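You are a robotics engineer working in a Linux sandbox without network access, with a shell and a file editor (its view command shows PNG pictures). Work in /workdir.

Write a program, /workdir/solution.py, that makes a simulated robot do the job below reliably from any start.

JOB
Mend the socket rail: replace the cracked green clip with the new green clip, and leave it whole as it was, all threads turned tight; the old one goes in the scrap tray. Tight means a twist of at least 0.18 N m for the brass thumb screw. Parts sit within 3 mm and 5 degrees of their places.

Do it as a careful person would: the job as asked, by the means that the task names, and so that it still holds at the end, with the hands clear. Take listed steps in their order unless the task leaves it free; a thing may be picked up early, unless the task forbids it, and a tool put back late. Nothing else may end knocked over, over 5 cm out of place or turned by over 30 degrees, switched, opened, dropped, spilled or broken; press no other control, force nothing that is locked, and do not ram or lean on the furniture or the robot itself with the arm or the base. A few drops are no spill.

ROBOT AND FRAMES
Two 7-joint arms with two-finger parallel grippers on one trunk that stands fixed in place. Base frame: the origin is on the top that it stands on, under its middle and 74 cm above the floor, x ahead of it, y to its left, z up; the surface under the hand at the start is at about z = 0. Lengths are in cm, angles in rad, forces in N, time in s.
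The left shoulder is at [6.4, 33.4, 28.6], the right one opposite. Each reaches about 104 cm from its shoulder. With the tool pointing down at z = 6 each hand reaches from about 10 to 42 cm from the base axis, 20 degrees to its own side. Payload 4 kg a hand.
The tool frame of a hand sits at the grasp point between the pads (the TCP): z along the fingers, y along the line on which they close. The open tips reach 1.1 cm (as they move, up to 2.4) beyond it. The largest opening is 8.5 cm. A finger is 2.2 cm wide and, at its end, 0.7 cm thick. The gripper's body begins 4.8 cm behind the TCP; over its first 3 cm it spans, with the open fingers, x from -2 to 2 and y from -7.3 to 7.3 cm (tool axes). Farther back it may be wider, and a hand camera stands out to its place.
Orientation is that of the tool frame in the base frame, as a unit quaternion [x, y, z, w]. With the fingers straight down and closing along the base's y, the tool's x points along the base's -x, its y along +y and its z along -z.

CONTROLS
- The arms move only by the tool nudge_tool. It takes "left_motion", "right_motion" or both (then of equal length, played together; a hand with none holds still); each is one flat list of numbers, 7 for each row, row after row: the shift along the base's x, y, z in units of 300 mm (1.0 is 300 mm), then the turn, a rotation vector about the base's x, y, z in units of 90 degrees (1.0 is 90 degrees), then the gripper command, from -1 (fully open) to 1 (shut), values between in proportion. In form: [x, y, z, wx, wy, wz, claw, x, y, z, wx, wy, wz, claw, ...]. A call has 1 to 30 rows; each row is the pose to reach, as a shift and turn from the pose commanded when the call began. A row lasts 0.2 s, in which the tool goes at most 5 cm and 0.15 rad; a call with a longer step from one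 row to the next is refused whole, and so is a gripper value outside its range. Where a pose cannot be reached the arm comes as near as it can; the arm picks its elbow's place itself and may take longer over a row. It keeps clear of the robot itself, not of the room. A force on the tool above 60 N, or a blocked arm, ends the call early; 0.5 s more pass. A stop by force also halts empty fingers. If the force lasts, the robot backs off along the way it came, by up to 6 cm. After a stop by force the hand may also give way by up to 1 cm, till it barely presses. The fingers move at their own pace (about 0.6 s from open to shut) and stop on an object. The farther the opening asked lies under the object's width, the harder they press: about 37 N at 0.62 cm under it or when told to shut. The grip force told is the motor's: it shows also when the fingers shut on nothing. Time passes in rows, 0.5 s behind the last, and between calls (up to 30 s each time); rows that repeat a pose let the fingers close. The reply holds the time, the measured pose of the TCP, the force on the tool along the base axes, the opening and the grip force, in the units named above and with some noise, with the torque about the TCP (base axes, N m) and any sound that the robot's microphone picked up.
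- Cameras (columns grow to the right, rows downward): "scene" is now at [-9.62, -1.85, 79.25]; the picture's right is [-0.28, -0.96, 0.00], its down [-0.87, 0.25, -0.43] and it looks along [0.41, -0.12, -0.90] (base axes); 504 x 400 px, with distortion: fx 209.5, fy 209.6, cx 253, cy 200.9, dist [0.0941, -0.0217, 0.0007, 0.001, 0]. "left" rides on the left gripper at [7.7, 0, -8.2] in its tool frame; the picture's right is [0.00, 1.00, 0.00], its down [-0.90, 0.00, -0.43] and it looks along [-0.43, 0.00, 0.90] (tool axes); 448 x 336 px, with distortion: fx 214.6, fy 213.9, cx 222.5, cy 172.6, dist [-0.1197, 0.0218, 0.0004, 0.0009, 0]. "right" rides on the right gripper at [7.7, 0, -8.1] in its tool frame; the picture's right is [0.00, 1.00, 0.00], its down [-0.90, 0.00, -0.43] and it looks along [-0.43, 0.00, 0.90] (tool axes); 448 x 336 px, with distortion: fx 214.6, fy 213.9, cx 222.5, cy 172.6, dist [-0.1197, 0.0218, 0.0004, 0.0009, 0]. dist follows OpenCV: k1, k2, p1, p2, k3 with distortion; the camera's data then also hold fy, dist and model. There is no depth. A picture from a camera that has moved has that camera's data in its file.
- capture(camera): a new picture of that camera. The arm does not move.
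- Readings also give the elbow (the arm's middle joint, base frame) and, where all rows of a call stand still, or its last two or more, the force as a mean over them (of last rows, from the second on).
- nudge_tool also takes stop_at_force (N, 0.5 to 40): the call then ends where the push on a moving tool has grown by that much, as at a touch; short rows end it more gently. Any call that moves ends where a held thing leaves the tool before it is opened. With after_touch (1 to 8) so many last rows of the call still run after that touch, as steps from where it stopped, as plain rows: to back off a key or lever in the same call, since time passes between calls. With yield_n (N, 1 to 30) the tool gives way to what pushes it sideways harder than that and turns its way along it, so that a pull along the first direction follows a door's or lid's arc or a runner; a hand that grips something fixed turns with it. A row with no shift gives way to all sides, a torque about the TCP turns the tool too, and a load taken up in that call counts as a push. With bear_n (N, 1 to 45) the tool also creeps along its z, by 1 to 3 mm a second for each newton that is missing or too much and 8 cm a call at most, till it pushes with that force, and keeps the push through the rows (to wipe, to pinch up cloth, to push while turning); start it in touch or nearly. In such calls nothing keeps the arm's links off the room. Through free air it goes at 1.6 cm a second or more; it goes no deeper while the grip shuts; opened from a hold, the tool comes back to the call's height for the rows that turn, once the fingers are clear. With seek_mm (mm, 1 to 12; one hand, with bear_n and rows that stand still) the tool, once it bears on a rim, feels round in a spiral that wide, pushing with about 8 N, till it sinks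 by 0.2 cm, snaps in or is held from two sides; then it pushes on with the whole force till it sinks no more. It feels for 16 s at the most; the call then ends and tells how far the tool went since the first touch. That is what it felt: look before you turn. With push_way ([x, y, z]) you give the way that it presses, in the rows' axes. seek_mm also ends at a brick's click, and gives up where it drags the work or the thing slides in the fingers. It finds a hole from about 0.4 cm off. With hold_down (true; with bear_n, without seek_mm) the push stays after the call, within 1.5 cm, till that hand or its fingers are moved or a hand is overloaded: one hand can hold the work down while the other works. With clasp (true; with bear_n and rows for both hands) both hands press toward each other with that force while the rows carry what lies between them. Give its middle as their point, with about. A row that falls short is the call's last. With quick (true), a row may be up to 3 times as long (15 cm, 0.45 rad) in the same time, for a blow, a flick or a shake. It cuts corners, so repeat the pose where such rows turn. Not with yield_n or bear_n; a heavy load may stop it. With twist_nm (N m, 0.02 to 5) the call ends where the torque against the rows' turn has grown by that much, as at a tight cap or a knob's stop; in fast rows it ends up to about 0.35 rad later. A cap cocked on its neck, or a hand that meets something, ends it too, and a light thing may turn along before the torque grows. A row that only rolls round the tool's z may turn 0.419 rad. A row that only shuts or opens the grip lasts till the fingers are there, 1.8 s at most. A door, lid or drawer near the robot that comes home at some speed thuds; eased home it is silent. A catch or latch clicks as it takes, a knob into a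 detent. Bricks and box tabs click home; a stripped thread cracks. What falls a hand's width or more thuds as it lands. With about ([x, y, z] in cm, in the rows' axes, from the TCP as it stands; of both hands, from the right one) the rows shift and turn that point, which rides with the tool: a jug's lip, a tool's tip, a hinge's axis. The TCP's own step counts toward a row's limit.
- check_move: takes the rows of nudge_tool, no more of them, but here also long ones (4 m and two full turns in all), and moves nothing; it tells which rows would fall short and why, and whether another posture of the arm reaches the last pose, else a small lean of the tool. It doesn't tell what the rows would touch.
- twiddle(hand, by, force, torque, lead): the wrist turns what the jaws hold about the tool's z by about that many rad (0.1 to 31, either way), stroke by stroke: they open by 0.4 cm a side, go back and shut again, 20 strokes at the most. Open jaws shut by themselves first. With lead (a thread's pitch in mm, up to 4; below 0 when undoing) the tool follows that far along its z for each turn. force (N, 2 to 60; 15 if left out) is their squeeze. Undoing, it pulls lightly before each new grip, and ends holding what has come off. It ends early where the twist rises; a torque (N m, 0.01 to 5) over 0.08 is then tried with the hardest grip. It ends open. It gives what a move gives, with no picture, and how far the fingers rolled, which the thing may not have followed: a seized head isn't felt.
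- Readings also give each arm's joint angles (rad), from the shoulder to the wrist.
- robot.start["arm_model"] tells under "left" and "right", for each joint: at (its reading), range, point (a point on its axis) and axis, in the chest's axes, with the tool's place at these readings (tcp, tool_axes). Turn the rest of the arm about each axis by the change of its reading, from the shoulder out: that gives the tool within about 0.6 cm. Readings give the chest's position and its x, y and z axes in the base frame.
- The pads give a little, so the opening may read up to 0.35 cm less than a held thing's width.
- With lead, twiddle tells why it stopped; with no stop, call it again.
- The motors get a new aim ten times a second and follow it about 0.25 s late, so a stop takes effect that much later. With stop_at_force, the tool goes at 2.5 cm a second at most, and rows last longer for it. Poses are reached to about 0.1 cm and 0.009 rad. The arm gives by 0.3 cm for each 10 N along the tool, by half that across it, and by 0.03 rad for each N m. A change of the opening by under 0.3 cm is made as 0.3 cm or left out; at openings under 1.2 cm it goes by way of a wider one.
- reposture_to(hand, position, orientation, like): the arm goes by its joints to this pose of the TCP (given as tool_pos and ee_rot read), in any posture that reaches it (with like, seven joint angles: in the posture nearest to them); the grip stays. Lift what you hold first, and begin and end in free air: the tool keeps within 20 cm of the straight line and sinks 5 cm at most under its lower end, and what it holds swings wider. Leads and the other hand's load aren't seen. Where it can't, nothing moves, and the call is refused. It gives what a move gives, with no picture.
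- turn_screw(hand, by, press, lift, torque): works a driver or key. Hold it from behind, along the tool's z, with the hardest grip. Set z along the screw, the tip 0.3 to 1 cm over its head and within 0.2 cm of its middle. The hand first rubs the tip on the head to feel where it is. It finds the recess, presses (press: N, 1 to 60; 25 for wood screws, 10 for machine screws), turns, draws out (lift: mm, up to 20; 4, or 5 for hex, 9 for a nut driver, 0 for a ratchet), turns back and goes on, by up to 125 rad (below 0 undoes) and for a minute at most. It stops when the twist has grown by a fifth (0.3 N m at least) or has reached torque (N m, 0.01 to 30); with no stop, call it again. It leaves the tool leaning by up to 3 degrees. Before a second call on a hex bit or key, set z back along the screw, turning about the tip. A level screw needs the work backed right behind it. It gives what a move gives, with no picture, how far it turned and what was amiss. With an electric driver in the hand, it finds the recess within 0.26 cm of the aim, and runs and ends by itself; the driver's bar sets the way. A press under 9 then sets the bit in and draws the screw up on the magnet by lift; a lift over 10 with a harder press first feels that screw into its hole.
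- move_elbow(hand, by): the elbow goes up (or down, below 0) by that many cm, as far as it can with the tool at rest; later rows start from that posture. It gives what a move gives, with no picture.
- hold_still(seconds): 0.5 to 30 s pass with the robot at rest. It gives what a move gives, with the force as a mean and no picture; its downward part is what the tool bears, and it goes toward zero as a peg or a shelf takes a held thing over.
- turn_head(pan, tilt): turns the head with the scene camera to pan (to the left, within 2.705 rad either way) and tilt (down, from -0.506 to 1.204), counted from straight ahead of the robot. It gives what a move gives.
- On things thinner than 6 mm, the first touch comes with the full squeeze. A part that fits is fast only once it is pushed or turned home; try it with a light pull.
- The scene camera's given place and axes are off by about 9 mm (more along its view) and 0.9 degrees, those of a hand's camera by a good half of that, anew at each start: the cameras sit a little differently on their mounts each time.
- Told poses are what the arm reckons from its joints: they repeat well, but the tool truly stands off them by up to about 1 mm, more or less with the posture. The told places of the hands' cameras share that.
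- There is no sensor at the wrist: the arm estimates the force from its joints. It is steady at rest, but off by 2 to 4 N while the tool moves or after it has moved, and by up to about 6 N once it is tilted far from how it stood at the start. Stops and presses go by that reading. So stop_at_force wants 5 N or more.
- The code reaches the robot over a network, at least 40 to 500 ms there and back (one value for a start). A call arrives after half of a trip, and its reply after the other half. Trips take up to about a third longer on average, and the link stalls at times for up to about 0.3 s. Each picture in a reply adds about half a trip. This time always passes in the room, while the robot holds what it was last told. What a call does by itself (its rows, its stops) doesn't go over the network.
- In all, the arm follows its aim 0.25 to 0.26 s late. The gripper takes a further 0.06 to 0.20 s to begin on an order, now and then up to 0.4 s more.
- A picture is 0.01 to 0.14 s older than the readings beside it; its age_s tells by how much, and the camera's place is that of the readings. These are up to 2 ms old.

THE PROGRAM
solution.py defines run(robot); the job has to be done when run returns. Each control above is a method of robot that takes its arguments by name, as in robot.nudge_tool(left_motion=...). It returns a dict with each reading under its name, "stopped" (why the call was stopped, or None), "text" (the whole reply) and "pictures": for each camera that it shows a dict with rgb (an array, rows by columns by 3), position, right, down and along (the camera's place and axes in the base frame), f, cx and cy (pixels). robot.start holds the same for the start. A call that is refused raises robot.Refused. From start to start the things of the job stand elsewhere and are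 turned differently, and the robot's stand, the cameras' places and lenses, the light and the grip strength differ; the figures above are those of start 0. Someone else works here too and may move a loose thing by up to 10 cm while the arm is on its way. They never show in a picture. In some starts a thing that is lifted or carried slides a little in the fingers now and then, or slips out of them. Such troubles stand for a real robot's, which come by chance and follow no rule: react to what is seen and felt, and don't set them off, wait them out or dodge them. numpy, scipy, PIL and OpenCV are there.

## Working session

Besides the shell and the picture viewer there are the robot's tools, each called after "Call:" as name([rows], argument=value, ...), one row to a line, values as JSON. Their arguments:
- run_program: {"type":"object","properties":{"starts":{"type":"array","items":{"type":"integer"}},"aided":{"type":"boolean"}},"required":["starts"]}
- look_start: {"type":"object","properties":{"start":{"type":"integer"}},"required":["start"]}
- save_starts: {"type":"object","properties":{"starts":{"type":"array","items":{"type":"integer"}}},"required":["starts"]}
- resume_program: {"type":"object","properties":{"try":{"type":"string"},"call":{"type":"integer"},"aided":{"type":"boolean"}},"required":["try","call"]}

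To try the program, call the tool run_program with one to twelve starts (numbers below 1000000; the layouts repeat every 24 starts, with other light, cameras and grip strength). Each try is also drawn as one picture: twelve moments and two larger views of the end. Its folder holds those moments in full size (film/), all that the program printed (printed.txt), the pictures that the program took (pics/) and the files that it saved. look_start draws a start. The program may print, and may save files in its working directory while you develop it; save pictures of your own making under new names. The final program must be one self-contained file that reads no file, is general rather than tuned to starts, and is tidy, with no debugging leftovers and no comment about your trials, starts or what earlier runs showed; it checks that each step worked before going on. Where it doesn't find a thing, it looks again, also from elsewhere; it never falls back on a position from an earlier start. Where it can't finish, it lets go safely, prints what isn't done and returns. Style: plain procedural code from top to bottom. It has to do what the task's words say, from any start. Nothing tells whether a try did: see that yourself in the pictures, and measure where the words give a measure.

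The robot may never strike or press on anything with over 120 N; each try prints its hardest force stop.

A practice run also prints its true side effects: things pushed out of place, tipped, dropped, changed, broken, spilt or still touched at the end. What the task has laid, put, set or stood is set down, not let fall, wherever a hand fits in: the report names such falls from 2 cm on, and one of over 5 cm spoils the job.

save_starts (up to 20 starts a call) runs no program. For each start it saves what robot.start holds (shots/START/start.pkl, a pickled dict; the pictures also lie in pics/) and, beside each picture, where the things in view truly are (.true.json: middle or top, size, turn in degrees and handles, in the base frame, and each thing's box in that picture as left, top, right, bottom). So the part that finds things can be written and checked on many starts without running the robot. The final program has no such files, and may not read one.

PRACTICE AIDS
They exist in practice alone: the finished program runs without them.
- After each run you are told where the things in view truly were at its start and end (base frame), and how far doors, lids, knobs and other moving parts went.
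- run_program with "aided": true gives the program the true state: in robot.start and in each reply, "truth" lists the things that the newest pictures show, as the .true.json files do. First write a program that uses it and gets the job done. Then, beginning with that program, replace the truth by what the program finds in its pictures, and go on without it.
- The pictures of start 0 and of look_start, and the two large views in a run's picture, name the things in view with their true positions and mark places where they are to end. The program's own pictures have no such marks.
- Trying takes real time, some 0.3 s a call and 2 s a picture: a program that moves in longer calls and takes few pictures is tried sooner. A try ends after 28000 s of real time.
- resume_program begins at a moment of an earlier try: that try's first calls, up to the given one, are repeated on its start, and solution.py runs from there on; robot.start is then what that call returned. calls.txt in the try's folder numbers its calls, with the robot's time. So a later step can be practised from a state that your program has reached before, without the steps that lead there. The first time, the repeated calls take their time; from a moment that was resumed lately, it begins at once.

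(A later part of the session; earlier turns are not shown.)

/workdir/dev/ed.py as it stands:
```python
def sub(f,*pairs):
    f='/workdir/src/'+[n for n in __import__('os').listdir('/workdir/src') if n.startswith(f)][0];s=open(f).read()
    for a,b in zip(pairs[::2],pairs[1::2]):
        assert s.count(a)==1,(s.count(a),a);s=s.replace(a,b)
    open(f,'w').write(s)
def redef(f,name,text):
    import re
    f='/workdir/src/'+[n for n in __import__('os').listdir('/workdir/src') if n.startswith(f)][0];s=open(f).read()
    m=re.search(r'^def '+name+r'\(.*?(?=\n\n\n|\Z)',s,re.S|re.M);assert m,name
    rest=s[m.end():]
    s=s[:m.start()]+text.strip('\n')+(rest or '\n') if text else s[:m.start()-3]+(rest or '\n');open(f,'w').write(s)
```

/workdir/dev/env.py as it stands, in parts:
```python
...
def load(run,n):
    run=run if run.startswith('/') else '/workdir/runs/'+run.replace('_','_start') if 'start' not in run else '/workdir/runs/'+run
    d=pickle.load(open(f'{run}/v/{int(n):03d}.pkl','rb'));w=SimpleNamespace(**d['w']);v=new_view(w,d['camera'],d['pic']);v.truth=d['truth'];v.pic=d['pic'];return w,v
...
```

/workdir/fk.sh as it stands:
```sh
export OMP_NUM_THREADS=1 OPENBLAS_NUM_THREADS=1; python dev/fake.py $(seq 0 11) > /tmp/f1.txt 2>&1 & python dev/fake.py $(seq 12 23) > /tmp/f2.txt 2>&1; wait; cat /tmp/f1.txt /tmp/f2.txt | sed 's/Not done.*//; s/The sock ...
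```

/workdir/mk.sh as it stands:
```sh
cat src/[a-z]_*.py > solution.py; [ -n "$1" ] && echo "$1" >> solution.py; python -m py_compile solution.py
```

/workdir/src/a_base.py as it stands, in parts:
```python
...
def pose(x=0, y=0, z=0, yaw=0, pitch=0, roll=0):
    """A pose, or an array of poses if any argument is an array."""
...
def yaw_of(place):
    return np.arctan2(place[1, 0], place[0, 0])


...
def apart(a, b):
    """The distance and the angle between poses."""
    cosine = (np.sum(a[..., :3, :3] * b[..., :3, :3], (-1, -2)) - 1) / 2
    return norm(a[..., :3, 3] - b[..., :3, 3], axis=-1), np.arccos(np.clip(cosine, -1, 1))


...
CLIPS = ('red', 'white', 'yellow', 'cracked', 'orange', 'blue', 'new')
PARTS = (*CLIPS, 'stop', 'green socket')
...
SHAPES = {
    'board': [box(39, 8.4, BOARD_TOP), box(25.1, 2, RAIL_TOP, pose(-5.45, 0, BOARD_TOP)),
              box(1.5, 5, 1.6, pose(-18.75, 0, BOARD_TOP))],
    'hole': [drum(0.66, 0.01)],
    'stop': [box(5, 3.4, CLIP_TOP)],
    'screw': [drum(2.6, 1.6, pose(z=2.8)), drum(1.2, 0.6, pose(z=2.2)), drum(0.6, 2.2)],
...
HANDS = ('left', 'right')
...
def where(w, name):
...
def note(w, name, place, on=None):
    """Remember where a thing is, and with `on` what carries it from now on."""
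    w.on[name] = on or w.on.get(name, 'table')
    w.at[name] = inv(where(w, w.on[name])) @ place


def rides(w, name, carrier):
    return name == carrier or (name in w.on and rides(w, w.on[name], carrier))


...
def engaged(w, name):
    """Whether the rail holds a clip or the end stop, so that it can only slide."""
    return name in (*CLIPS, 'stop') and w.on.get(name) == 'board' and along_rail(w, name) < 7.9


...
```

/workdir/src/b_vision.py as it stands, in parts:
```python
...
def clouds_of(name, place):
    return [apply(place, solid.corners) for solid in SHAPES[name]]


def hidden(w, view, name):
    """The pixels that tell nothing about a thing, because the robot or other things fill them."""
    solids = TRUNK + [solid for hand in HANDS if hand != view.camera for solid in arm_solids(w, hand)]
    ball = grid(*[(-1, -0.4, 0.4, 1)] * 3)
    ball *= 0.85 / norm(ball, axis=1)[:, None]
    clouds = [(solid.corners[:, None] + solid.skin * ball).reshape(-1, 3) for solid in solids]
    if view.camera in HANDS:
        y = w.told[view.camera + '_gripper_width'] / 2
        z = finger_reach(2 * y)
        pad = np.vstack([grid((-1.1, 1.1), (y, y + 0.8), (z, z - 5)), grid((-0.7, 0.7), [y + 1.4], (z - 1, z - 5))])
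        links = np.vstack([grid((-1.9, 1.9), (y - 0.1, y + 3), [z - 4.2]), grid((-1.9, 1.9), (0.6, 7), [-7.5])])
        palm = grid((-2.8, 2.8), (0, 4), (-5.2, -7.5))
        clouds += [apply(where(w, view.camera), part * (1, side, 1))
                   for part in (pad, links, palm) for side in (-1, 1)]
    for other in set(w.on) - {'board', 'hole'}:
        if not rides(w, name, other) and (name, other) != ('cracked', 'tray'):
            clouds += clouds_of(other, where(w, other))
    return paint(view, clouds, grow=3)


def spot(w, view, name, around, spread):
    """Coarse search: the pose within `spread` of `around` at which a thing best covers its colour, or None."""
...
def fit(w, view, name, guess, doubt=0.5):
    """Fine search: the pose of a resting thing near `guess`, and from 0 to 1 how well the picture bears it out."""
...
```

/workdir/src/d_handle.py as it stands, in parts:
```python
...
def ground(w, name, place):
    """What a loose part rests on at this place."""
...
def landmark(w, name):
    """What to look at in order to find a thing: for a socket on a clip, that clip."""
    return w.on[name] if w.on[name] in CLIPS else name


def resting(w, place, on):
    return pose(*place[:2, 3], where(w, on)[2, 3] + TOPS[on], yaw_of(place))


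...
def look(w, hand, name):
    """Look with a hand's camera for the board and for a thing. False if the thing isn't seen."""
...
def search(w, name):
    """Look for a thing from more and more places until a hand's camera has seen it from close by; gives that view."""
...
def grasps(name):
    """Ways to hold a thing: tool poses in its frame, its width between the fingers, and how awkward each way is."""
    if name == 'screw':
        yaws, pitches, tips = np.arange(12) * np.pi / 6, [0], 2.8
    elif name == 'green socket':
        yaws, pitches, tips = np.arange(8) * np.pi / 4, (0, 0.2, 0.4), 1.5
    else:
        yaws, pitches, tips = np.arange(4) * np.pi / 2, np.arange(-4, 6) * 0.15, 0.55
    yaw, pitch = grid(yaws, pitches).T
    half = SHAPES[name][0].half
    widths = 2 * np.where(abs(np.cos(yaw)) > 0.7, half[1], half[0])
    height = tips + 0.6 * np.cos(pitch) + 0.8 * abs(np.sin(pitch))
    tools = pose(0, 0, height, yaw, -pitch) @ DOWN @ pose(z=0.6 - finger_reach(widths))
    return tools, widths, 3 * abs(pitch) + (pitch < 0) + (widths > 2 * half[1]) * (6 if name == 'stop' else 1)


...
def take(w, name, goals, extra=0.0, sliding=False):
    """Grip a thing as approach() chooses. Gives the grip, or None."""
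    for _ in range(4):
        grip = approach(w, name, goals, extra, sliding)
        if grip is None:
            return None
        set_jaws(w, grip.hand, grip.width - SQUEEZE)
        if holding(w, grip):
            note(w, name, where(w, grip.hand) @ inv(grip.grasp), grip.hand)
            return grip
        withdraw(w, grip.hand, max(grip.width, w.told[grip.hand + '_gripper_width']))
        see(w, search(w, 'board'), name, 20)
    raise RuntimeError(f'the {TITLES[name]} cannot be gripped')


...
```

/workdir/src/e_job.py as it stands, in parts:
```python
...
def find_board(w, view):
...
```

View /workdir/pics/a.png

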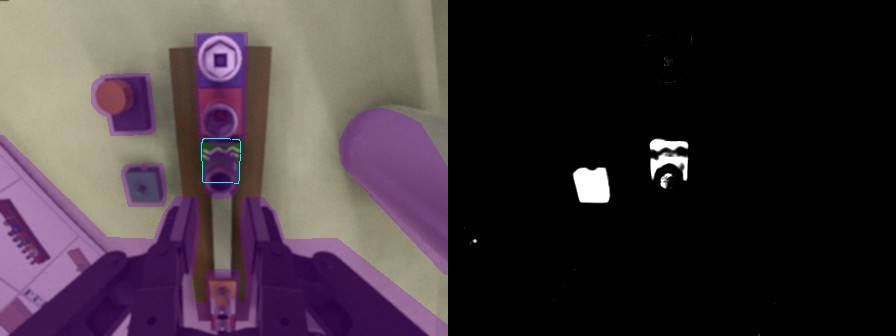

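```bash
cd /workdir; diff dev/src_024/b_vision.py src/b_vision.py; diff dev/src_024/d_handle.py src/d_handle.py; cat dev/env.py; ls dev
```

```text
21,22c21,22
< COLOUR_OF = {'board': 'wood', 'hole': 'shade', 'stop': 'grey', 'screw': 'brass', 'tray': 'steel', 'leaflet': 'paper',
<              'blue': 'blue', 'orange': 'orange', 'cracked': 'green', 'new': 'green', 'green socket': 'green'}
---
> COLOUR_OF = {'board': 'wood', 'stop': 'grey', 'screw': 'brass', 'tray': 'steel', 'leaflet': 'paper', 'blue': 'blue',
>              'orange': 'orange', 'cracked': 'green', 'new': 'green', 'green socket': 'shade', 'hole': 'shade'}
98,99c98,99
<     for other in w.on:
<         if not rides(w, name, other) and other not in ('board', 'hole') and (other, name) != ('tray', 'cracked'):
---
>     for other in set(w.on) - {'board', 'hole'}:
>         if not rides(w, name, other) and (name, other) != ('cracked', 'tray'):
150a151,152
>     if name == 'board':  # its short ends count fourfold, since they alone tell where it is lengthwise
>         points = np.repeat(points, 1 + 3 * np.isclose(abs(points[:, 0, 0]), solid.half[0]), 0)
178c180
<     Gives the pose, the share of the outline in view that lies on an edge, and the share of it that is in view.
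---
>     Gives the pose, and the share of the outline in view that lies on an edge.
197c199
<     return placed(shift), matched.sum() / max(shown.sum(), 20), shown.mean()
---
>     return placed(shift), matched.sum() / max(shown.sum(), 20, len(shown) / 5)
201a204,208
>     half, blind = SHAPES[name][0].half, hidden(w, view, name)
>     freedom = np.array((1, 0.3, 0, 0, 0, 0) if engaged(w, name) else (1, 1, 0, 0.5 / half[0], 0, 0))
>     if name == 'board':
>         ends = apply(guess, grid((-1, 1), np.linspace(-1, 1, 9), (0, 2)) * half)
>         freedom[0] = np.sum(sample(blind, project(view, ends), 1) == 0) > 3
203,207c210,211
<     freedom = (1, 0.3, 0, 0, 0, 0) if engaged(w, name) else (1, 1, 0, 0.5 / SHAPES[name][0].half[0], 0, 0)
<     place, support, _ = align(view, tint(view, COLOUR_OF[name]), hidden(w, view, name),
<                               lambda at: outline(w, view, name, at), guess, pose(*guess[:3, 3], yaw_of(guess)),
<                               doubt * np.array(freedom), (first, first // 2 + 1, 3, 2))
<     return place, support
---
>     return align(view, tint(view, COLOUR_OF[name]), blind, lambda at: outline(w, view, name, at), guess,
>                  pose(*guess[:3, 3], yaw_of(guess)), doubt * freedom, (first, first // 2 + 1, 3, 2))
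218,219c222,223
<     seen, support, _ = align(view, black, 0 * black, lambda at: points, tool, view.eye,
<                              (0.4, 0.4, 0.6, 0.01, 0.01, 0.01), (24, 18, 12, 8, 4, 2, 2))
---
>     seen, support = align(view, black, 0 * black, lambda at: points, tool, view.eye,
>                           (0.4, 0.4, 0.6, 0.01, 0.01, 0.01), (24, 18, 12, 8, 4, 2, 2))
5,9c5,12
< def ground(w, place):
<     """What a loose part at this place rests on."""
<     for name in ('board', 'tray'):
<         if name in w.on and all(abs(inv(where(w, name)) @ place)[:2, 3] < SHAPES[name][0].half[:2]):
<             return name
---
> def ground(w, name, place):
>     """What a loose part rests on at this place."""
>     for clip in ('cracked', 'new') if name == 'green socket' else ():
>         if norm((where(w, clip) - place)[:2, 3]) < 0.8:
>             return clip
>     for below in ('board', 'tray'):
>         if below in w.on and all(abs(inv(where(w, below)) @ place)[:2, 3] < SHAPES[below][0].half[:2]):
>             return below
12a16,20
> def landmark(w, name):
>     """What to look at in order to find a thing: for a socket on a clip, that clip."""
>     return w.on[name] if w.on[name] in CLIPS else name
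> 
> 
26c34
<                 below = ground(w, guess) if name in PARTS else None
---
>                 below = ground(w, name, guess) if name in PARTS else None
37a46,52
> def pin(w, view, mark):
>     """A dark hole is a sharper landmark than an outline: if it shows well, shift what carries it to fit it."""
>     place, support = fit(w, view, mark, where(w, mark))
>     if support > 0.75:
>         note(w, w.on[mark], pose(*(place - where(w, mark))[:3, 3]) @ where(w, w.on[mark]))
> 
> 
39c54
<     """Look with a hand's camera for the board, with its screw hole as a landmark, and for a thing."""
---
>     """Look with a hand's camera for the board and for a thing. False if the thing isn't seen."""
42,44c57
<         hole, support = fit(w, view, 'hole', where(w, 'hole'))
<         if support > 0.7:
<             note(w, 'board', pose(*(hole - where(w, 'hole'))[:3, 3]) @ where(w, 'board'))
---
>         pin(w, view, 'hole')
47c60,65
<     return name == 'board' or see(w, view, name, 0 if engaged(w, name) or name == 'tray' else 14)
---
>     if name == 'board':
>         return True
>     seen = see(w, view, name, 0 if engaged(w, name) or name == 'tray' else 14)
>     if seen and w.on['green socket'] == name and not engaged(w, name):
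>         pin(w, view, 'green socket')
>     return seen
123c141
<     return pose(z=1.1 + HANGS.get(name, 0) + 2.6 * (ground(w, place) == 'tray')) @ place
---
>     return pose(z=1.1 + HANGS.get(name, 0) + 2.6 * (ground(w, name, place) == 'tray')) @ place
132d149
<     landmark = w.on[name] if w.on[name] in CLIPS else name
137c154
<         place = where(w, name)
---
>         place, mark = where(w, name), landmark(w, name)
150c167
<         elif not look(w, hand, landmark) and not only_hidden:
---
>         elif not look(w, hand, mark) and not only_hidden:
153,154c170,171
<             if not engaged(w, landmark):
<                 search(w, landmark)
---
>             if not engaged(w, mark):
>                 search(w, mark)
232c249
<                 return look(w, hand, on if on in CLIPS else name) and w.on[name] == on
---
>                 return look(w, hand, landmark(w, name)) and w.on[name] == on
239,240c256,257
<         release(w, grip, ground(w, where(w, name)))
<         search(w, name)
---
>         release(w, grip, ground(w, name, where(w, name)))
>         search(w, landmark(w, name))
import sys,pickle,json,time,glob
from PIL import Image
for f in sorted(glob.glob('/workdir/src/[a-y]*.py')): exec(compile(open(f).read(),f,'exec'))
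def world(start):
    return SimpleNamespace(told=start,on={},at={},trim={c:np.eye(4) for c in HANDS+('scene',)})
def start_of(s): return pickle.load(open(f'/workdir/shots/{s}/start.pkl','rb'))
def truth_of(s): return {t['name']:t for t in json.load(open(f'/workdir/shots/{s}/pics/000_scene.true.json'))['things']}
def draw(view,items,sc=1,mask=None,gam=1):
    im=(view.rgb/255.)**gam*255
    if mask is not None: im=im*(1-.3*mask[...,None])+mask[...,None]*np.array([40,0,60])
    im=cv2.resize(im.clip(0,255).astype(np.uint8),None,fx=sc,fy=sc,interpolation=cv2.INTER_CUBIC)
    for P in items:
        for q in (project(view,P)+.5)*sc-.5:
            if 0<=q[0]<im.shape[1]-1 and 0<=q[1]<im.shape[0]-1: im[int(round(q[1])),int(round(q[0]))]=(0,255,255)
    return im
def sheet(ims,cols,out='/workdir/pics/a.png'):
    h=max(i.shape[0] for i in ims);w=max(i.shape[1] for i in ims)
    W=np.zeros((h*((len(ims)+cols-1)//cols),w*cols,3),np.uint8)
    for k,i in enumerate(ims):W[h*(k//cols):h*(k//cols)+i.shape[0],w*(k%cols):w*(k%cols)+i.shape[1]]=i
    Image.fromarray(W).save(out)
def xyz(T): return None if T is None else [round(float(v),2) for v in (*T[:3,3],np.degrees(yaw_of(T)))]
def six(T): return np.r_[T[:3,3],np.degrees(Rotation.from_matrix(T[:3,:3]).as_rotvec())].round(2)
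np.set_printoptions(suppress=True,linewidth=170)
def load(run,n):
    run=run if run.startswith('/') else '/workdir/runs/'+run.replace('_','_start') if 'start' not in run else '/workdir/runs/'+run
    d=pickle.load(open(f'{run}/v/{int(n):03d}.pkl','rb'));w=SimpleNamespace(**d['w']);v=new_view(w,d['camera'],d['pic']);v.truth=d['truth'];v.pic=d['pic'];return w,v
def zoom(w,v,name,P,size=760,radius=3,pad=14,both=True):
    pts=apply(P,outline(w,v,name,P));px=project(v,pts[:,0]);ok=(px>0).all(1)&(px<v.rgb.shape[1::-1]).all(1)
    lo=np.maximum(px[ok].min(0)-pad,0).astype(int);hi=np.minimum(px[ok].max(0)+pad,v.rgb.shape[1::-1]).astype(int);sc=max(1,int(size/(hi-lo).max()))
    t=tint(v,COLOUR_OF[name]);e,_,sh,fo=edges(v,t,hidden(w,v,name),pts,radius)[:4];out=[]
    for im in ((v.rgb/255)**.75*255,np.dstack([t*200]*3))[:1+both]:
        im=cv2.resize(im[lo[1]:hi[1],lo[0]:hi[0]].astype(np.uint8),None,fx=sc,fy=sc,interpolation=cv2.INTER_CUBIC)
        for Q,c in ((px[sh],(0,255,255)),(e[fo&sh],(255,0,255))):
            for q in (Q-lo+.5)*sc-.5: cv2.circle(im,(int(round(q[0])),int(round(q[1]))),1,c,-1)
        out.append(im)
    return out
ba.py
ba2.py
bd.py
cal9.pkl
close.py
coarse.pkl
col.py
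dist.py
e1.py
e2.py
e3.py
e4.py
e5.py
ed.py
env.py
fake.py
finger.pkl
hole.py
layouts.pkl
lib.py
m1.py
m2.py
m3.py
reach.py
sheet.py
show.py
sock.py
sock2.py
src_024
t1.py
t2.py
t3.py
t4.py
t5.py
top.py
trims.pkl
v0.py
v1.py
v2.py
v3.py
v4.py
v5.py
vs.py
why.py
x11.py
x11b.py
xdrop.py
z.py
```

```bash
cd /workdir; python - <<'E'
import sys; sys.path.insert(0,'dev')
from ed import *
sub('d',"    half = SHAPES[name][0].half\n    widths","    half = np.max([solid.half for solid in SHAPES[name]], 0)\n    widths",
"see(w, search(w, 'board'), name, 20)","see(w, search(w, 'board'), landmark(w, name), 20)")
redef('d','see','''
def vacant(w, name, place):
    """Whether a thing could be at this place; two clips, or a clip and the end stop, cannot share one."""
    blocks = {*CLIPS, 'stop'}
    return name not in blocks or all(apart(where(w, other), place)[0] > 3 for other in blocks & set(w.on) - {name})


def see(w, view, name, spread=0):
    """Update where a thing is from a view: close to where it was, or else within `spread`. False if it isn't seen."""
    around, on = where(w, name if name in w.on else 'board'), None
    enough = 0.4 if name in ('leaflet', 'cracked', 'tray') else 0.55
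    place, support = fit(w, view, name, around) if name in w.on else (None, 0)
    if spread and support < (0.65 if name == 'cracked' else 0.8):
        to_beat = support + 0.1
        for level in (0, BOARD_TOP) if name in PARTS else [around[2, 3]]:
            guess = spot(w, view, name, pose(*around[:2, 3], level, yaw_of(around)), spread)
            for turn in () if guess is None else (0, np.pi / 2) if name in CLIPS else (0,):
                below = ground(w, name, guess) if name in PARTS else None
                found, match = fit(w, view, name, (resting(w, guess, below) if below else guess) @ pose(yaw=turn), 0.8)
                if match > max(support, to_beat) and vacant(w, name, found):
                    place, support, on = found, match, below
    if support < enough:
        return False
    if place[:3, 0] @ around[:3, 0] < 0 and name != 'leaflet':
        place = place @ pose(yaw=np.pi)
    note(w, name, place, on)
    return True
''')
E
cat > dev/reg.py <<'E'
# reg.py runprefix maxshift : replay look() on logged views, with the belief displaced
exec(open('/workdir/dev/env.py').read())
import re,collections
TN={'board': 'socket rail board', 'cracked': 'cracked green clip', 'new': 'green clip', 'stop': 'end stop', 'screw': 'brass thumb screw','orange':'orange clip','blue':'blue clip'}
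rng=np.random.default_rng(1);sh=float(sys.argv[2]);st=collections.defaultdict(list)
for run in sorted(sum([glob.glob('/workdir/runs/'+p+'*') for p in sys.argv[1].split(',')],[])):
    for l in open(run+'/log.txt'):
        m=re.search(r'see v(\d+) ([lr]) (cracked|new|stop|orange|blue|screw) ',l)
        if not m: continue
        w,v=load(run,m[1]);name=m[3]
        if name not in w.on or TN[name] not in v.truth or w.on[name] in HANDS: continue
        if sh and (engaged(w,name) or name=='screw'): continue
        if sh:
            a=rng.uniform(0,7);d=rng.uniform(0,sh);P=pose(d*np.cos(a),d*np.sin(a))@where(w,name)@pose(yaw=rng.normal()*.2)
            if not vacant(w,name,P): continue
            note(w,name,P)
        capture=lambda w,h:v
        ok=look(w,v.camera,name);t=v.truth[TN[name]];P=where(w,name)
        e=norm(P[:2,3]-t['centre'][:2]);dy=(np.degrees(yaw_of(P))-t['yaw']+90)%180-90
        st[name].append((ok,e))
        if not ok or e>.5 or (abs(dy)>6 and name!='screw'): print(run[-12:],m[1],name,ok,round(e,2),round(dy,1),'shift',sh and round(d,1))
for n,x in st.items():
    x=np.array(x);print(n,len(x),'seen',x[:,0].mean().round(2),'err pct',np.percentile(x[x[:,0]>0,1],[50,90,99,100]).round(2))
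E
export OMP_NUM_THREADS=1 OPENBLAS_NUM_THREADS=1; (time python dev/reg.py 024,027 0) > /tmp/r0.txt 2>&1 & (time python dev/reg.py 024,027 8) > /tmp/r1.txt 2>&1; wait; cat /tmp/r0.txt /tmp/r1.txt
```

```text
024_start100 66 blue False 0.2 0.4 shift 0.0
024_start101 66 orange False 0.25 0.3 shift 0.0
024_start101 66 blue False 0.29 0.3 shift 0.0
024_start101 67 blue False 0.27 0.3 shift 0.0
024_start101 69 blue False 0.06 0.2 shift 0.0
024_start107 23 blue False 3.78 -0.3 shift 0.0
024_start107 26 blue False 3.46 -0.3 shift 0.0
024_start107 30 blue False 2.86 -0.3 shift 0.0
024_start107 33 blue False 1.8 -0.4 shift 0.0
024_start107 39 orange False 2.1 -0.4 shift 0.0
024_start107 85 orange False 0.11 0.4 shift 0.0
024_start107 85 blue False 0.15 -0.4 shift 0.0
024_start114 51 orange True 0.5 -0.6 shift 0.0
024_start114 54 blue True 0.51 0.4 shift 0.0
024_start115 24 orange False 0.15 0.1 shift 0.0
024_start115 29 cracked False 0.05 0.2 shift 0.0
024_start115 51 new False 0.11 0.3 shift 0.0
024_start115 56 new False 0.14 -0.1 shift 0.0
024_start115 59 orange False 0.12 0.3 shift 0.0
024_start115 64 orange False 0.15 2.3 shift 0.0
024_start117 32 cracked True 0.08 6.3 shift 0.0
027_start249 36 cracked True 0.53 -0.2 shift 0.0
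new 177 seen 0.99 err pct [0.13 0.28 0.43 0.47]
screw 67 seen 1.0 err pct [0.13 0.21 0.3  0.32]
stop 99 seen 1.0 err pct [0.11 0.24 0.37 0.39]
blue 94 seen 0.9 err pct [0.11 0.27 0.48 0.51]
orange 90 seen 0.93 err pct [0.11 0.24 0.41 0.5 ]
cracked 138 seen 0.99 err pct [0.12 0.24 0.45 0.53]

real	1m8.390s
user	1m6.936s
sys	0m0.399s
024_start100 15 stop False 5.92 5.8 shift 6.0
024_start100 18 stop False 6.52 -6.1 shift 6.3
024_start100 27 cracked False 3.83 11.1 shift 3.9
024_start100 38 cracked False 6.73 -0.8 shift 6.7
024_start100 47 new False 6.47 -6.2 shift 6.4
024_start100 57 stop False 2.03 -5.9 shift 2.3
024_start100 61 stop False 6.25 -19.0 shift 6.4
024_start101 14 stop False 7.48 -19.1 shift 7.4
024_start101 15 stop False 5.17 8.9 shift 5.3
024_start101 27 cracked False 3.05 -0.8 shift 3.2
024_start101 37 cracked False 2.01 -12.9 shift 2.1
024_start101 53 blue False 1.99 -9.8 shift 2.3
024_start101 60 stop False 6.49 -2.1 shift 6.3
024_start102 14 stop False 2.32 -3.1 shift 2.4
024_start102 17 stop False 1.24 -13.4 shift 1.2
024_start102 27 cracked False 8.16 -0.3 shift 7.8
024_start102 34 cracked True 0.9 -0.2 shift 3.0
024_start102 48 new True 1.55 -0.8 shift 2.9
024_start102 52 orange False 1.12 -18.0 shift 1.0
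024_start103 15 stop False 4.57 -5.9 shift 4.6
024_start103 27 cracked True 1.57 84.7 shift 4.3
024_start103 37 cracked True 1.96 2.9 shift 5.2
024_start103 46 new True 1.64 0.9 shift 1.7
024_start103 47 new False 7.02 5.6 shift 7.1
024_start103 60 stop False 6.89 -5.7 shift 7.0
024_start107 15 stop False 5.04 -20.9 shift 5.1
024_start107 16 stop False 6.41 -5.9 shift 6.5
024_start107 44 orange False 5.08 -10.5 shift 5.2
024_start107 47 cracked False 6.21 9.4 shift 6.0
024_start107 57 cracked False 7.21 0.2 shift 7.6
024_start107 66 new True 1.39 0.5 shift 2.9
024_start107 70 orange False 2.11 -12.4 shift 2.2
024_start107 73 blue True 0.15 -87.4 shift 2.1
024_start107 76 stop False 5.89 0.0 shift 6.0
024_start107 80 stop False 6.54 7.0 shift 6.7
024_start110 27 cracked False 6.64 -3.5 shift 6.7
024_start110 37 cracked False 5.69 14.4 shift 5.5
024_start110 46 new True 1.54 0.9 shift 4.9
024_start110 47 new False 3.79 -1.1 shift 3.8
024_start110 56 stop False 2.37 -1.6 shift 2.3
024_start113 17 stop False 5.82 -13.3 shift 5.8
024_start113 23 orange False 5.66 10.7 shift 5.7
024_start113 36 cracked True 1.98 3.1 shift 5.7
024_start113 46 new False 4.54 -3.1 shift 4.4
024_start113 55 stop False 5.77 20.7 shift 5.7
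024_start113 59 stop False 5.74 7.5 shift 5.7
024_start114 13 stop False 6.91 2.1 shift 7.1
024_start114 26 cracked False 4.04 29.5 shift 4.3
024_start114 31 cracked False 6.47 1.6 shift 6.3
024_start114 36 cracked False 5.9 25.5 shift 6.0
024_start114 63 stop False 7.5 3.4 shift 7.5
024_start115 18 stop False 5.08 14.1 shift 5.1
024_start115 24 orange False 0.52 15.2 shift 0.6
024_start115 36 cracked False 7.47 20.7 shift 7.4
024_start115 41 cracked True 1.95 1.3 shift 7.8
024_start115 50 new False 6.54 9.9 shift 6.6
024_start115 51 new False 1.66 -11.9 shift 1.7
024_start115 56 new False 2.91 14.4 shift 2.8
024_start115 59 orange False 2.83 -9.5 shift 2.9
024_start115 64 orange False 0.74 -3.5 shift 0.8
024_start115 67 blue True 0.41 -89.7 shift 3.5
024_start115 74 stop False 2.32 8.5 shift 2.3
024_start117 15 stop False 4.19 -3.9 shift 4.1
024_start117 18 stop False 3.74 -5.1 shift 3.8
024_start117 24 orange True 0.9 0.0 shift 6.4
024_start117 27 cracked True 1.34 -88.7 shift 2.9
024_start117 32 cracked False 5.0 -8.0 shift 5.1
024_start117 63 stop False 6.91 2.8 shift 6.9
024_start118 17 stop False 2.79 -5.9 shift 2.7
024_start118 20 blue True 0.4 -90.0 shift 2.5
024_start118 23 orange True 0.34 90.0 shift 2.4
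024_start118 55 stop False 6.29 1.9 shift 6.4
024_start118 59 stop False 3.36 -13.2 shift 3.2
024_start119 13 stop False 2.21 -0.8 shift 2.1
024_start119 17 stop False 7.45 8.5 shift 7.4
024_start119 23 orange True 0.55 0.1 shift 1.5
024_start119 55 stop False 5.58 -0.5 shift 5.6
024_start119 59 stop False 5.28 -0.4 shift 5.2
027_start240 14 stop False 3.4 -4.9 shift 3.3
027_start240 18 stop False 4.08 0.5 shift 4.2
027_start240 24 orange False 3.0 -6.3 shift 3.0
027_start240 27 cracked True 1.49 87.9 shift 1.2
027_start241 19 stop False 2.3 4.3 shift 2.4
027_start241 20 stop False 1.92 17.3 shift 1.9
027_start241 29 orange False 4.8 5.2 shift 4.8
027_start241 45 cracked True 0.1 89.4 shift 1.2
027_start242 14 stop False 2.53 8.0 shift 2.7
027_start242 20 blue True 0.29 -89.4 shift 1.8
027_start242 23 orange False 4.06 -17.9 shift 4.1
027_start242 34 cracked False 6.64 -14.5 shift 6.7
027_start242 46 cracked False 6.45 -6.2 shift 6.2
027_start243 16 stop False 4.11 9.4 shift 4.2
027_start243 17 stop False 2.62 -1.0 shift 2.5
027_start243 20 stop False 6.17 8.9 shift 6.1
027_start243 29 cracked False 7.32 -5.7 shift 7.2
027_start243 42 cracked False 4.32 -2.3 shift 4.5
027_start243 46 cracked False 3.95 8.4 shift 3.8
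027_start248 14 stop False 7.64 3.2 shift 7.5
027_start248 18 stop False 5.61 3.5 shift 5.6
027_start249 14 stop False 7.36 -7.4 shift 7.3
027_start249 24 orange True 0.26 -89.4 shift 1.9
027_start249 27 cracked False 4.55 -5.3 shift 4.5
027_start249 32 cracked False 4.5 10.5 shift 4.5
027_start249 36 cracked False 2.87 -11.4 shift 2.4
027_start250 13 stop False 4.41 -17.7 shift 4.4
027_start250 14 stop False 6.39 2.3 shift 6.5
027_start250 23 orange False 6.15 -1.9 shift 6.0
027_start250 26 cracked True 2.16 7.2 shift 3.4
027_start250 27 cracked True 0.97 0.2 shift 5.7
027_start250 42 cracked False 7.94 -2.4 shift 7.8
027_start252 13 stop False 6.74 -6.2 shift 6.6
027_start252 14 stop False 6.05 23.3 shift 6.3
027_start252 17 stop False 6.34 14.5 shift 6.3
027_start252 20 blue False 5.35 5.5 shift 5.3
027_start252 26 cracked False 5.22 2.6 shift 5.3
027_start252 34 cracked False 4.3 0.6 shift 3.9
027_start253 13 stop False 7.13 -17.5 shift 7.2
027_start253 43 cracked False 3.69 0.8 shift 3.9
027_start255 15 stop True 1.06 89.8 shift 5.1
027_start255 19 stop False 7.48 12.0 shift 7.5
027_start255 25 orange True 1.0 0.5 shift 4.7
027_start255 28 cracked False 7.58 3.5 shift 7.6
027_start255 37 cracked False 4.15 -2.6 shift 4.1
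027_start255 45 cracked False 4.3 -6.6 shift 4.2
027_start256 24 orange False 2.28 -0.6 shift 2.1
027_start256 44 cracked False 5.44 -11.5 shift 5.5
027_start260 14 stop False 3.76 -18.7 shift 3.7
027_start260 26 cracked True 0.94 -0.8 shift 5.5
027_start260 43 cracked True 0.92 0.9 shift 3.1
new 148 seen 0.95 err pct [0.13 0.3  1.55 1.64]
stop 99 seen 0.47 err pct [0.12 0.28 0.74 1.06]
blue 35 seen 0.94 err pct [0.11 0.29 0.4  0.41]
orange 32 seen 0.62 err pct [0.15 0.59 0.98 1.  ]
cracked 104 seen 0.71 err pct [0.13 0.96 2.03 2.16]

real	1m36.989s
user	1m36.479s
sys	0m0.348s
```

```bash
cd /workdir; python - <<'E'
import sys; sys.path.insert(0,'dev')
from ed import *
sub('b','''def hidden(w, view, name):
    """The pixels that tell nothing about a thing, because the robot or other things fill them."""''','''def hidden(w, view, name, place=None):
    """The pixels that tell nothing about a thing: the robot, other things, and what it carries if it is at `place`."""''',
'''    for other in set(w.on) - {'board', 'hole'}:
        if not rides(w, name, other) and (name, other) != ('cracked', 'tray'):
            clouds += clouds_of(other, where(w, other))
''','''    for other in set(w.on) - {'board', 'hole'}:
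        if rides(w, name, other) or (name, other) == ('cracked', 'tray'):
            continue
        if not rides(w, other, name):
            clouds += clouds_of(other, where(w, other))
        elif place is not None:
            clouds += clouds_of(other, place @ inv(where(w, name)) @ where(w, other))
''',"hidden(w, view, name)\n    freedom","hidden(w, view, name, guess)\n    freedom")
redef('d','see','''
def candidates(w, view, name, around, spread):
    """Rough poses within `spread` of `around` at which a thing may be, each with what it would rest on."""
    for level in (0, BOARD_TOP) if name in PARTS else [around[2, 3]]:
        guess = spot(w, view, name, pose(*around[:2, 3], level, yaw_of(around)), spread)
        if guess is not None:
            on = ground(w, name, guess) if name in PARTS else None
            for turn in (0, np.pi / 2) if name in CLIPS else [0]:
                yield (resting(w, guess, on) if on else guess) @ pose(yaw=turn), on


def see(w, view, name, spread=0):
    """Update where a thing is from a view: close to where it was, or else within `spread`. False if it isn't seen."""
    around, on = where(w, name if name in w.on else 'board'), None
    place, support = fit(w, view, name, around) if name in w.on else (None, 0)
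    if spread and support < (0.65 if name == 'cracked' else 0.8):
        to_beat = support + 0.1
        for guess, below in candidates(w, view, name, around, spread):
            found, match = fit(w, view, name, fit(w, view, name, guess, 0.8)[0])
            merit = match - 0.08 * abs(found[:3, 1] @ around[:3, 0])
            if merit > to_beat and vacant(w, name, found):
                place, support, on, to_beat = found, match, below, merit
    if support < (0.4 if name in ('leaflet', 'cracked', 'tray') else 0.55):
        return False
    if place[:3, 0] @ around[:3, 0] < 0 and name != 'leaflet':
        place = place @ pose(yaw=np.pi)
    note(w, name, place, on)
    return True
''')
E
export OMP_NUM_THREADS=1 OPENBLAS_NUM_THREADS=1; (time python dev/reg.py 024,027 0) > /tmp/r0.txt 2>&1 & (time python dev/reg.py 024,027 8) > /tmp/r1.txt 2>&1; wait; grep -v False /tmp/r0.txt; grep -v False /tmp/r1.txt
```

```text
024_start114 51 orange True 0.5 -0.6 shift 0.0
024_start114 54 blue True 0.51 0.4 shift 0.0
024_start117 32 cracked True 0.08 6.3 shift 0.0
027_start249 36 cracked True 0.53 -0.2 shift 0.0
new 177 seen 0.99 err pct [0.13 0.28 0.43 0.47]
screw 67 seen 1.0 err pct [0.13 0.21 0.3  0.32]
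stop 99 seen 1.0 err pct [0.11 0.24 0.38 0.39]
blue 94 seen 0.9 err pct [0.11 0.27 0.48 0.51]
orange 90 seen 0.93 err pct [0.11 0.24 0.41 0.5 ]
cracked 138 seen 0.99 err pct [0.12 0.24 0.45 0.53]

real	1m7.569s
user	1m6.544s
sys	0m0.226s
024_start101 60 stop True 0.9 -89.9 shift 6.3
024_start103 37 cracked True 1.96 2.8 shift 5.2
024_start110 60 stop True 1.05 -89.2 shift 5.2
024_start113 36 cracked True 1.96 2.0 shift 5.7
024_start114 63 stop True 0.97 90.0 shift 7.5
024_start115 41 cracked True 1.96 1.4 shift 7.8
024_start119 23 orange True 0.55 0.1 shift 1.5
027_start248 14 stop True 1.1 -89.3 shift 7.5
027_start250 13 stop True 1.1 -89.4 shift 4.4
027_start250 26 cracked True 2.16 7.2 shift 3.4
new 148 seen 0.95 err pct [0.13 0.26 0.42 0.46]
stop 99 seen 0.62 err pct [0.12 0.38 1.1  1.1 ]
blue 35 seen 0.97 err pct [0.1  0.27 0.3  0.3 ]
orange 32 seen 0.88 err pct [0.12 0.28 0.51 0.55]
cracked 104 seen 0.71 err pct [0.13 0.25 2.02 2.16]

real	2m7.669s
user	2m7.017s
sys	0m0.387s
```

```bash
cd /workdir; python - <<'E'
import sys; sys.path.insert(0,'dev')
from ed import *
redef('d','candidates','''
def candidates(w, view, name, around, spread):
    """Rough poses within `spread` of `around` at which a thing may be, each with what it would rest on."""
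    for level in (0, BOARD_TOP) if name in PARTS else [around[2, 3]]:
        best = spot(w, view, name, pose(*around[:2, 3], level, yaw_of(around)), spread)
        for turn in () if best is None else (0, np.pi / 2) if name in PARTS else [0]:
            guess = best @ pose(yaw=turn)
            if guess[:3, 0] @ around[:3, 0] < 0 and name != 'leaflet':
                guess = guess @ pose(yaw=np.pi)
            on = ground(w, name, guess) if name in PARTS else None
            yield resting(w, guess, on) if on else guess, on
''')
sub('d','''    if place[:3, 0] @ around[:3, 0] < 0 and name != 'leaflet':
        place = place @ pose(yaw=np.pi)
''','')
E
export OMP_NUM_THREADS=1 OPENBLAS_NUM_THREADS=1; (time python dev/reg.py 024,027 3) > /tmp/r0.txt 2>&1 & (time python dev/reg.py 024,027 8) > /tmp/r1.txt 2>&1; wait; grep -v False /tmp/r0.txt; grep -v False /tmp/r1.txt; grep 'stop False' /tmp/r1.txt | head -8
```

```text
024_start103 37 cracked True 1.96 2.9 shift 2.0
024_start107 47 cracked True 1.71 9.4 shift 2.3
024_start107 57 cracked True 2.0 1.7 shift 2.8
024_start107 66 new True 1.29 -0.2 shift 1.1
024_start107 70 orange True 0.52 -0.1 shift 0.8
024_start113 36 cracked True 1.96 2.0 shift 2.1
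024_start115 41 cracked True 1.96 1.4 shift 2.9
024_start117 32 cracked True 0.08 6.2 shift 1.9
024_start117 50 orange True 0.99 -0.6 shift 1.3
027_start260 23 orange True 0.45 -13.2 shift 0.2
new 148 seen 0.98 err pct [0.13 0.28 0.44 1.29]
stop 99 seen 1.0 err pct [0.11 0.24 0.38 0.38]
blue 36 seen 0.97 err pct [0.1  0.27 0.3  0.3 ]
orange 35 seen 0.91 err pct [0.12 0.44 0.84 0.99]
cracked 108 seen 0.94 err pct [0.14 0.3  1.96 2.  ]

real	1m54.970s
user	1m53.680s
sys	0m0.287s
024_start103 37 cracked True 1.96 2.8 shift 5.2
024_start113 36 cracked True 1.96 2.0 shift 5.7
024_start115 41 cracked True 1.96 1.4 shift 7.8
024_start119 23 orange True 0.55 0.1 shift 1.5
027_start250 26 cracked True 2.16 7.2 shift 3.4
new 148 seen 0.95 err pct [0.13 0.26 0.42 0.46]
stop 99 seen 0.96 err pct [0.11 0.24 0.38 0.38]
blue 35 seen 0.97 err pct [0.1  0.27 0.3  0.3 ]
orange 32 seen 0.88 err pct [0.12 0.28 0.51 0.55]
cracked 104 seen 0.71 err pct [0.13 0.25 2.02 2.16]

real	2m15.797s
user	2m14.928s
sys	0m0.275s
024_start103 60 stop False 6.89 -5.7 shift 7.0
027_start252 13 stop False 6.74 -6.2 shift 6.6
027_start252 14 stop False 6.05 23.3 shift 6.3
027_start253 13 stop False 7.13 -17.5 shift 7.2
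```

```bash
cd /workdir; cat > dev/reg2.py <<'E'
# replay the survey's sightings
exec(open('/workdir/dev/env.py').read())
import re
TN={'new':'green clip','tray':'scrap tray','leaflet':None}
for run in sorted(sum([glob.glob('/workdir/runs/'+p+'*') for p in sys.argv[1].split(',')],[])):
    out=[]
    for l in open(run+'/log.txt'):
        if 'STEP undo' in l: break
        m=re.search(r'see v(\d+) ([lrs]) (leaflet|new|tray) (ok|MISS) .*?(?:at (\[.*?\]) y([-\d.]+))?( ERR.*)?$',l)
        if not m: continue
        w,v=load(run,m[1]);name=m[3]
        if 'board' not in w.on: find_board(w,v)
        if m[2]=='s' and m[1]=='1':
            for n in ('leaflet','tray'):
                if n==name: break
                see(w,v,n,50 if n=='leaflet' else 70)
        ok=see(w,v,name,50 if name=='leaflet' else 70)
        if ok!=(m[4]=='ok'): out.append((m[1],name,'now',ok))
        elif ok:
            rel=inv(where(w,'board'))@where(w,name);d=norm(rel[:3,3]-json.loads(m[5]));dy=(np.degrees(yaw_of(rel))-float(m[6])+180)%360-180
            if d>.3 or abs(dy)>5: out.append((m[1],m[2],name,round(d,2),round(dy),m[7]))
    print(run[-12:],out)
E
export OMP_NUM_THREADS=1 OPENBLAS_NUM_THREADS=1; python dev/reg2.py 024 > /tmp/r0.txt 2>&1 & python dev/reg2.py 027 > /tmp/r1.txt 2>&1; wait; cat /tmp/r0.txt /tmp/r1.txt; bash mk.sh; time bash fk.sh
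```

```text
024_start100 []
024_start101 []
024_start102 []
024_start103 []
024_start107 []
024_start110 []
024_start113 []
024_start114 []
024_start115 []
024_start117 [('1', 's', 'tray', np.float64(0.94), 2, None)]
024_start118 []
024_start119 [('1', 's', 'leaflet', np.float64(2.61), 1, None)]
027_start240 []
027_start241 []
027_start242 []
027_start243 []
027_start248 []
027_start249 [('1', 's', 'new', np.float64(0.06), -94, ' ERR [1.06, 1.44] dz 0.00 dyaw -88.4 tilt 0')]
027_start250 []
027_start252 []
027_start253 []
027_start255 []
027_start256 []
027_start260 []
0 Stopped because the thumb screw does not take its thread. 	    scr:L0/0 sto:L0/0 (z4>15,9) blu:L0/0 ora:L0/0 cra:L0/0 new:L0/0 (z7>6,9) gre:L0/0 (z6>6,9) cra:L0/34 (z7>35,11) new:L0/0 (z5>10,0) new:L0/0 ora:L0/0 blu:L0/0 sto:L0/0 (z4>13,-0) scr:L0/0 scr:L-30/0 scr:L-30/0 sim 501 cpu 9
1 Stopped because the thumb screw does not take its thread. 	    scr:R60/0 sto:R180/0 (z4>18,-9) blu:R180/0 ora:R180/0 cra:R180/0 new:L0/0 (z5>6,9) gre:L0/11 (z6>6,9) cra:R0/0 (z6>33,-7) new:R0/0 (z5>10,-0) new:R0/0 ora:R0/0 blu:R0/0 sto:R0/0 (z4>13,-0) scr:R0/0 scr:R0/0 scr:R0/0 sim 526 cpu 7
2 Stopped because the thumb screw does not take its thread. 	    scr:R30/0 sto:R180/0 (z4>18,-9) blu:R180/0 ora:R180/9 cra:R180/17 new:L0/0 (z4>-0,-9) gre:L0/11 (z6>0,-9) cra:R0/0 (z6>31,-9) new:L0/9 (z5>10,0) new:L0/17 ora:L0/17 blu:R0/0 sto:R0/0 (z4>13,-0) scr:R0/0 scr:R30/0 scr:R60/0 sim 532 cpu 
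3 Stopped because the thumb screw does not take its thread. 	    scr:R180/0 sto:R180/0 (z4>18,-9) blu:R-180/9 ora:R180/9 cra:R180/17 new:L180/0 (z2>3,-9) gre:L180/0 (z6>3,-9) cra:R180/0 (z6>24,-20) new:R180/0 (z5>10,0) new:R180/17 ora:R-180/9 blu:R-180/9 sto:R180/0 (z4>13,0) scr:R180/0 scr:R90/0 scr
4 Stopped because the thumb screw does not take its thread. 	    NOROUTE-visit NOROUTE-visit NOROUTE-visit scr:L-60/0 sto:L0/0 (z4>12,9) blu:L0/0 ora:L0/0 cra:L0/0 new:L90/0 (z9>12,-9) gre:L45/0 (z6>12,-9) cra:R180/17 (z9>46,-4) new:L0/0 (z5>10,0) new:L0/0 ora:L0/0 blu:L0/0 sto:L0/0 (z4>13,0) scr:L0
5 Stopped because the thumb screw does not take its thread. 	    NOROUTE-<genexpr> scr:L60/0 sto:L0/0 (z4>18,9) blu:R180/0 ora:R180/0 cra:R180/0 NOROUTE-<genexpr> new:L180/-17 (z7>9,9) gre:L135/0 (z6>9,9) cra:L180/0 (z7>39,-3) new:L0/0 (z4>10,0) new:R180/0 ora:R180/0 blu:R180/0 sto:R180/0 (z4>13,0) 
6 Stopped because the thumb screw does not take its thread. 	    scr:R60/0 sto:R180/0 (z4>18,9) blu:R180/9 ora:R180/17 cra:L0/9 new:L0/0 (z3>6,9) gre:L0/11 (z6>6,9) cra:R0/0 (z6>34,-5) new:R0/0 (z5>10,-0) new:L0/9 ora:L0/17 blu:L0/26 sto:L0/17 (z4>13,-0) scr:R30/0 scr:R30/0 scr:R30/0 sim 544 cpu 12
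7 Stopped because the thumb screw does not take its thread. 	    scr:R30/0 sto:R0/0 (z4>18,-9) blu:R0/0 ora:R0/0 cra:R0/0 new:L0/0 (z2>-0,9) gre:L0/11 (z6>-0,9) cra:R0/0 (z5>21,-26) new:R0/0 (z5>10,0) new:R0/0 ora:R0/0 blu:R0/0 sto:R0/0 (z4>13,-0) scr:R0/0 scr:R0/0 scr:R0/0 sim 531 cpu 6
8 Stopped because the thumb screw does not take its thread. 	    NOROUTE-<genexpr> scr:R150/0 sto:R180/0 (z4>18,-9) blu:R180/9 ora:R180/17 cra:R180/26 NOROUTE-<genexpr> new:L180/-34 (z1>3,-9) gre:R180/11 (z6>3,-9) cra:R180/9 (z7>53,-14) new:R180/0 (z5>10,0) new:R180/17 ora:R180/17 blu:R180/9 sto:R18
9 Stopped because the thumb screw does not take its thread. 	    scr:R-150/0 sto:R180/0 (z4>18,-9) blu:R180/9 ora:R-180/17 cra:L180/0 new:L180/0 (z1>3,-9) gre:L180/0 (z6>3,-9) cra:R180/0 (z7>31,-9) new:R180/9 (z5>10,0) new:L180/0 ora:L180/0 blu:L180/0 sto:R180/0 (z4>13,0) scr:R180/0 scr:R90/0 scr:R-
10 Stopped because the thumb screw does not take its thread. 	    scr:R30/0 sto:R0/0 (z4>18,-9) blu:R0/0 ora:R0/0 cra:L0/9 new:L180/0 (z2>6,9) gre:R45/0 (z6>6,9) cra:R0/0 (z6>29,-15) new:R0/0 (z5>10,0) new:R180/9 ora:R180/0 blu:R180/0 sto:R0/0 (z4>13,-0) scr:R0/0 scr:R30/0 scr:R60/0 sim 560 cpu 6
11 Stopped because the thumb screw does not take its thread. 	    scr:L-60/0 sto:L0/0 (z4>12,9) blu:L0/9 ora:L0/0 cra:L0/0 new:L-90/17 (z2>6,-9) gre:L-135/0 (z6>6,-9) cra:R0/0 (z6>32,-1) new:L0/0 (z5>10,-0) new:L0/0 ora:L0/9 blu:L0/9 sto:L0/0 (z4>13,-0) scr:L0/0 scr:L-30/0 scr:L-60/0 sim 511 cpu 6
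12 Stopped because the thumb screw does not take its thread. 	    scr:R-150/0 sto:R0/0 (z4>18,9) blu:L0/26 ora:L0/17 cra:L0/9 new:L0/0 (z2>6,-9) gre:L0/11 (z6>6,-9) cra:R0/0 (z4>33,13) new:L0/9 (z5>10,-0) new:L0/9 ora:L0/17 blu:L0/26 sto:L0/26 (z4>13,-0) scr:R60/0 scr:R60/0 scr:R60/0 sim 533 cpu 4
13 Stopped because the thumb screw does not take its thread. 	    scr:L-60/0 sto:R180/0 (z4>15,-9) blu:R180/0 ora:R180/0 cra:R180/9 new:R180/17 (z1>6,-9) gre:R180/0 (z6>6,-9) cra:R180/0 (z7>29,-8) new:R180/0 (z5>10,-0) new:R180/9 ora:R180/0 blu:R180/0 sto:R180/0 (z4>13,0) scr:R180/0 scr:R90/0 scr:R-
14 Stopped because the thumb screw does not take its thread. 	    scr:L-60/0 sto:L0/0 (z4>18,9) blu:L0/0 ora:R180/0 cra:R180/0 new:L180/0 (z7>6,9) gre:L180/0 (z6>6,9) cra:L180/0 (z6>34,4) new:L0/0 (z5>10,-0) new:R180/0 ora:R180/0 blu:R180/0 sto:R180/0 (z4>13,0) scr:R180/0 scr:R90/0 scr:R30/0 sim 555
15 Stopped because the thumb screw does not take its thread. 	    scr:L-90/0 sto:L0/0 (z4>18,9) blu:L0/0 ora:L0/0 cra:R180/0 new:R180/0 (z1>6,-9) gre:R180/0 (z6>6,-9) cra:L0/0 (z6>30,-4) new:L180/0 (z5>10,-0) new:L180/0 ora:L180/0 blu:L180/0 sto:L180/0 (z4>13,0) scr:L180/0 scr:L90/0 scr:L0/0 sim 532
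16 Stopped because the thumb screw does not take its thread. 	    scr:R-150/0 sto:R180/0 (z4>15,-9) blu:R-180/9 ora:R180/17 cra:L180/0 new:L180/0 (z1>-0,-9) gre:L135/0 (z6>-0,-9) cra:R180/0 (z7>29,-8) new:L180/0 (z5>10,-0) new:L180/0 ora:L180/0 blu:L180/0 sto:R180/0 (z4>13,-0) scr:R180/0 scr:R90/0 s
17 Stopped because the thumb screw does not take its thread. 	    scr:L180/0 sto:R0/0 (z4>18,-9) blu:R0/0 ora:L0/9 cra:L0/0 new:L0/0 (z2>6,9) gre:L0/0 (z6>6,9) cra:R0/0 (z4>27,-23) new:R0/0 (z5>10,0) new:L0/0 ora:L0/9 blu:L0/17 sto:R0/0 (z4>13,0) scr:R0/0 scr:R30/0 scr:R60/0 sim 554 cpu 5
18 Stopped because the thumb screw does not take its thread. 	    NOROUTE-<genexpr> scr:R180/0 sto:R180/0 (z4>18,9) blu:R180/0 ora:R180/0 cra:R180/0 NOROUTE-<genexpr> new:L180/-9 (z5>6,9) gre:L180/11 (z6>6,9) cra:L180/9 (z4>38,9) new:R180/0 (z5>10,0) new:R180/0 ora:R180/0 blu:R180/0 sto:R180/0 (z4>1
19 Stopped because the thumb screw does not take its thread. 	    scr:R30/0 sto:R0/0 (z4>18,9) blu:R0/-26 ora:R0/-26 cra:R0/-26 new:L0/0 (z2>9,9) gre:L-45/11 (z6>9,9) cra:R0/0 (z6>35,0) new:R0/0 (z5>10,0) new:R0/-26 ora:R0/-26 blu:R0/-17 sto:R0/0 (z4>13,-0) scr:R0/0 scr:R0/0 scr:R0/0 sim 536 cpu 7
20 Stopped because the thumb screw does not take its thread. 	    scr:R30/0 sto:R0/0 (z4>18,-9) blu:R0/-17 ora:R0/-17 cra:L0/9 new:L180/0 (z7>6,9) gre:L-45/11 (z6>6,9) cra:R0/0 (z4>33,-1) new:R0/0 (z5>10,0) new:L0/9 ora:L0/17 blu:R0/-17 sto:R0/0 (z4>13,0) scr:R0/0 scr:R0/0 scr:R0/0 sim 560 cpu 15
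21 Stopped because the thumb screw does not take its thread. 	    NOROUTE-visit NOROUTE-visit scr:R30/0 NOROUTE-visit sto:R0/0 (z4>18,9) blu:R0/-17 ora:L0/9 cra:L0/0 new:L-90/0 (z3>6,9) gre:L-135/0 (z6>6,9) cra:R0/0 (z4>34,-11) new:R0/0 (z5>10,-0) new:L0/0 ora:L0/9 blu:L0/17 sto:L0/9 (z4>13,-0) scr:
22 Stopped because the thumb screw does not take its thread. 	    scr:R30/0 sto:R0/0 (z4>18,-9) blu:R0/0 ora:L0/9 cra:L0/9 new:L180/-9 (z4>6,9) gre:L-45/11 (z6>6,9) cra:R0/0 (z6>27,-20) new:R0/0 (z5>10,-0) new:L0/9 ora:L0/17 blu:L0/17 sto:R0/0 (z4>13,0) scr:R0/0 scr:R30/0 scr:R60/0 sim 568 cpu 9
23 Stopped because the thumb screw does not take its thread. 	    scr:R60/0 sto:R180/0 (z4>18,9) blu:R180/0 ora:R180/0 cra:R180/0 new:R180/-34 (z7>9,9) gre:R135/0 (z6>9,9) cra:R180/0 (z6>36,-5) new:R0/0 (z4>10,-0) new:R0/0 ora:R0/0 blu:R0/0 sto:R0/0 (z4>13,0) scr:R0/0 scr:R0/0 scr:R0/0 sim 523 cpu 8
real	2m8.688s
user	4m2.146s
sys	0m0.445s
```

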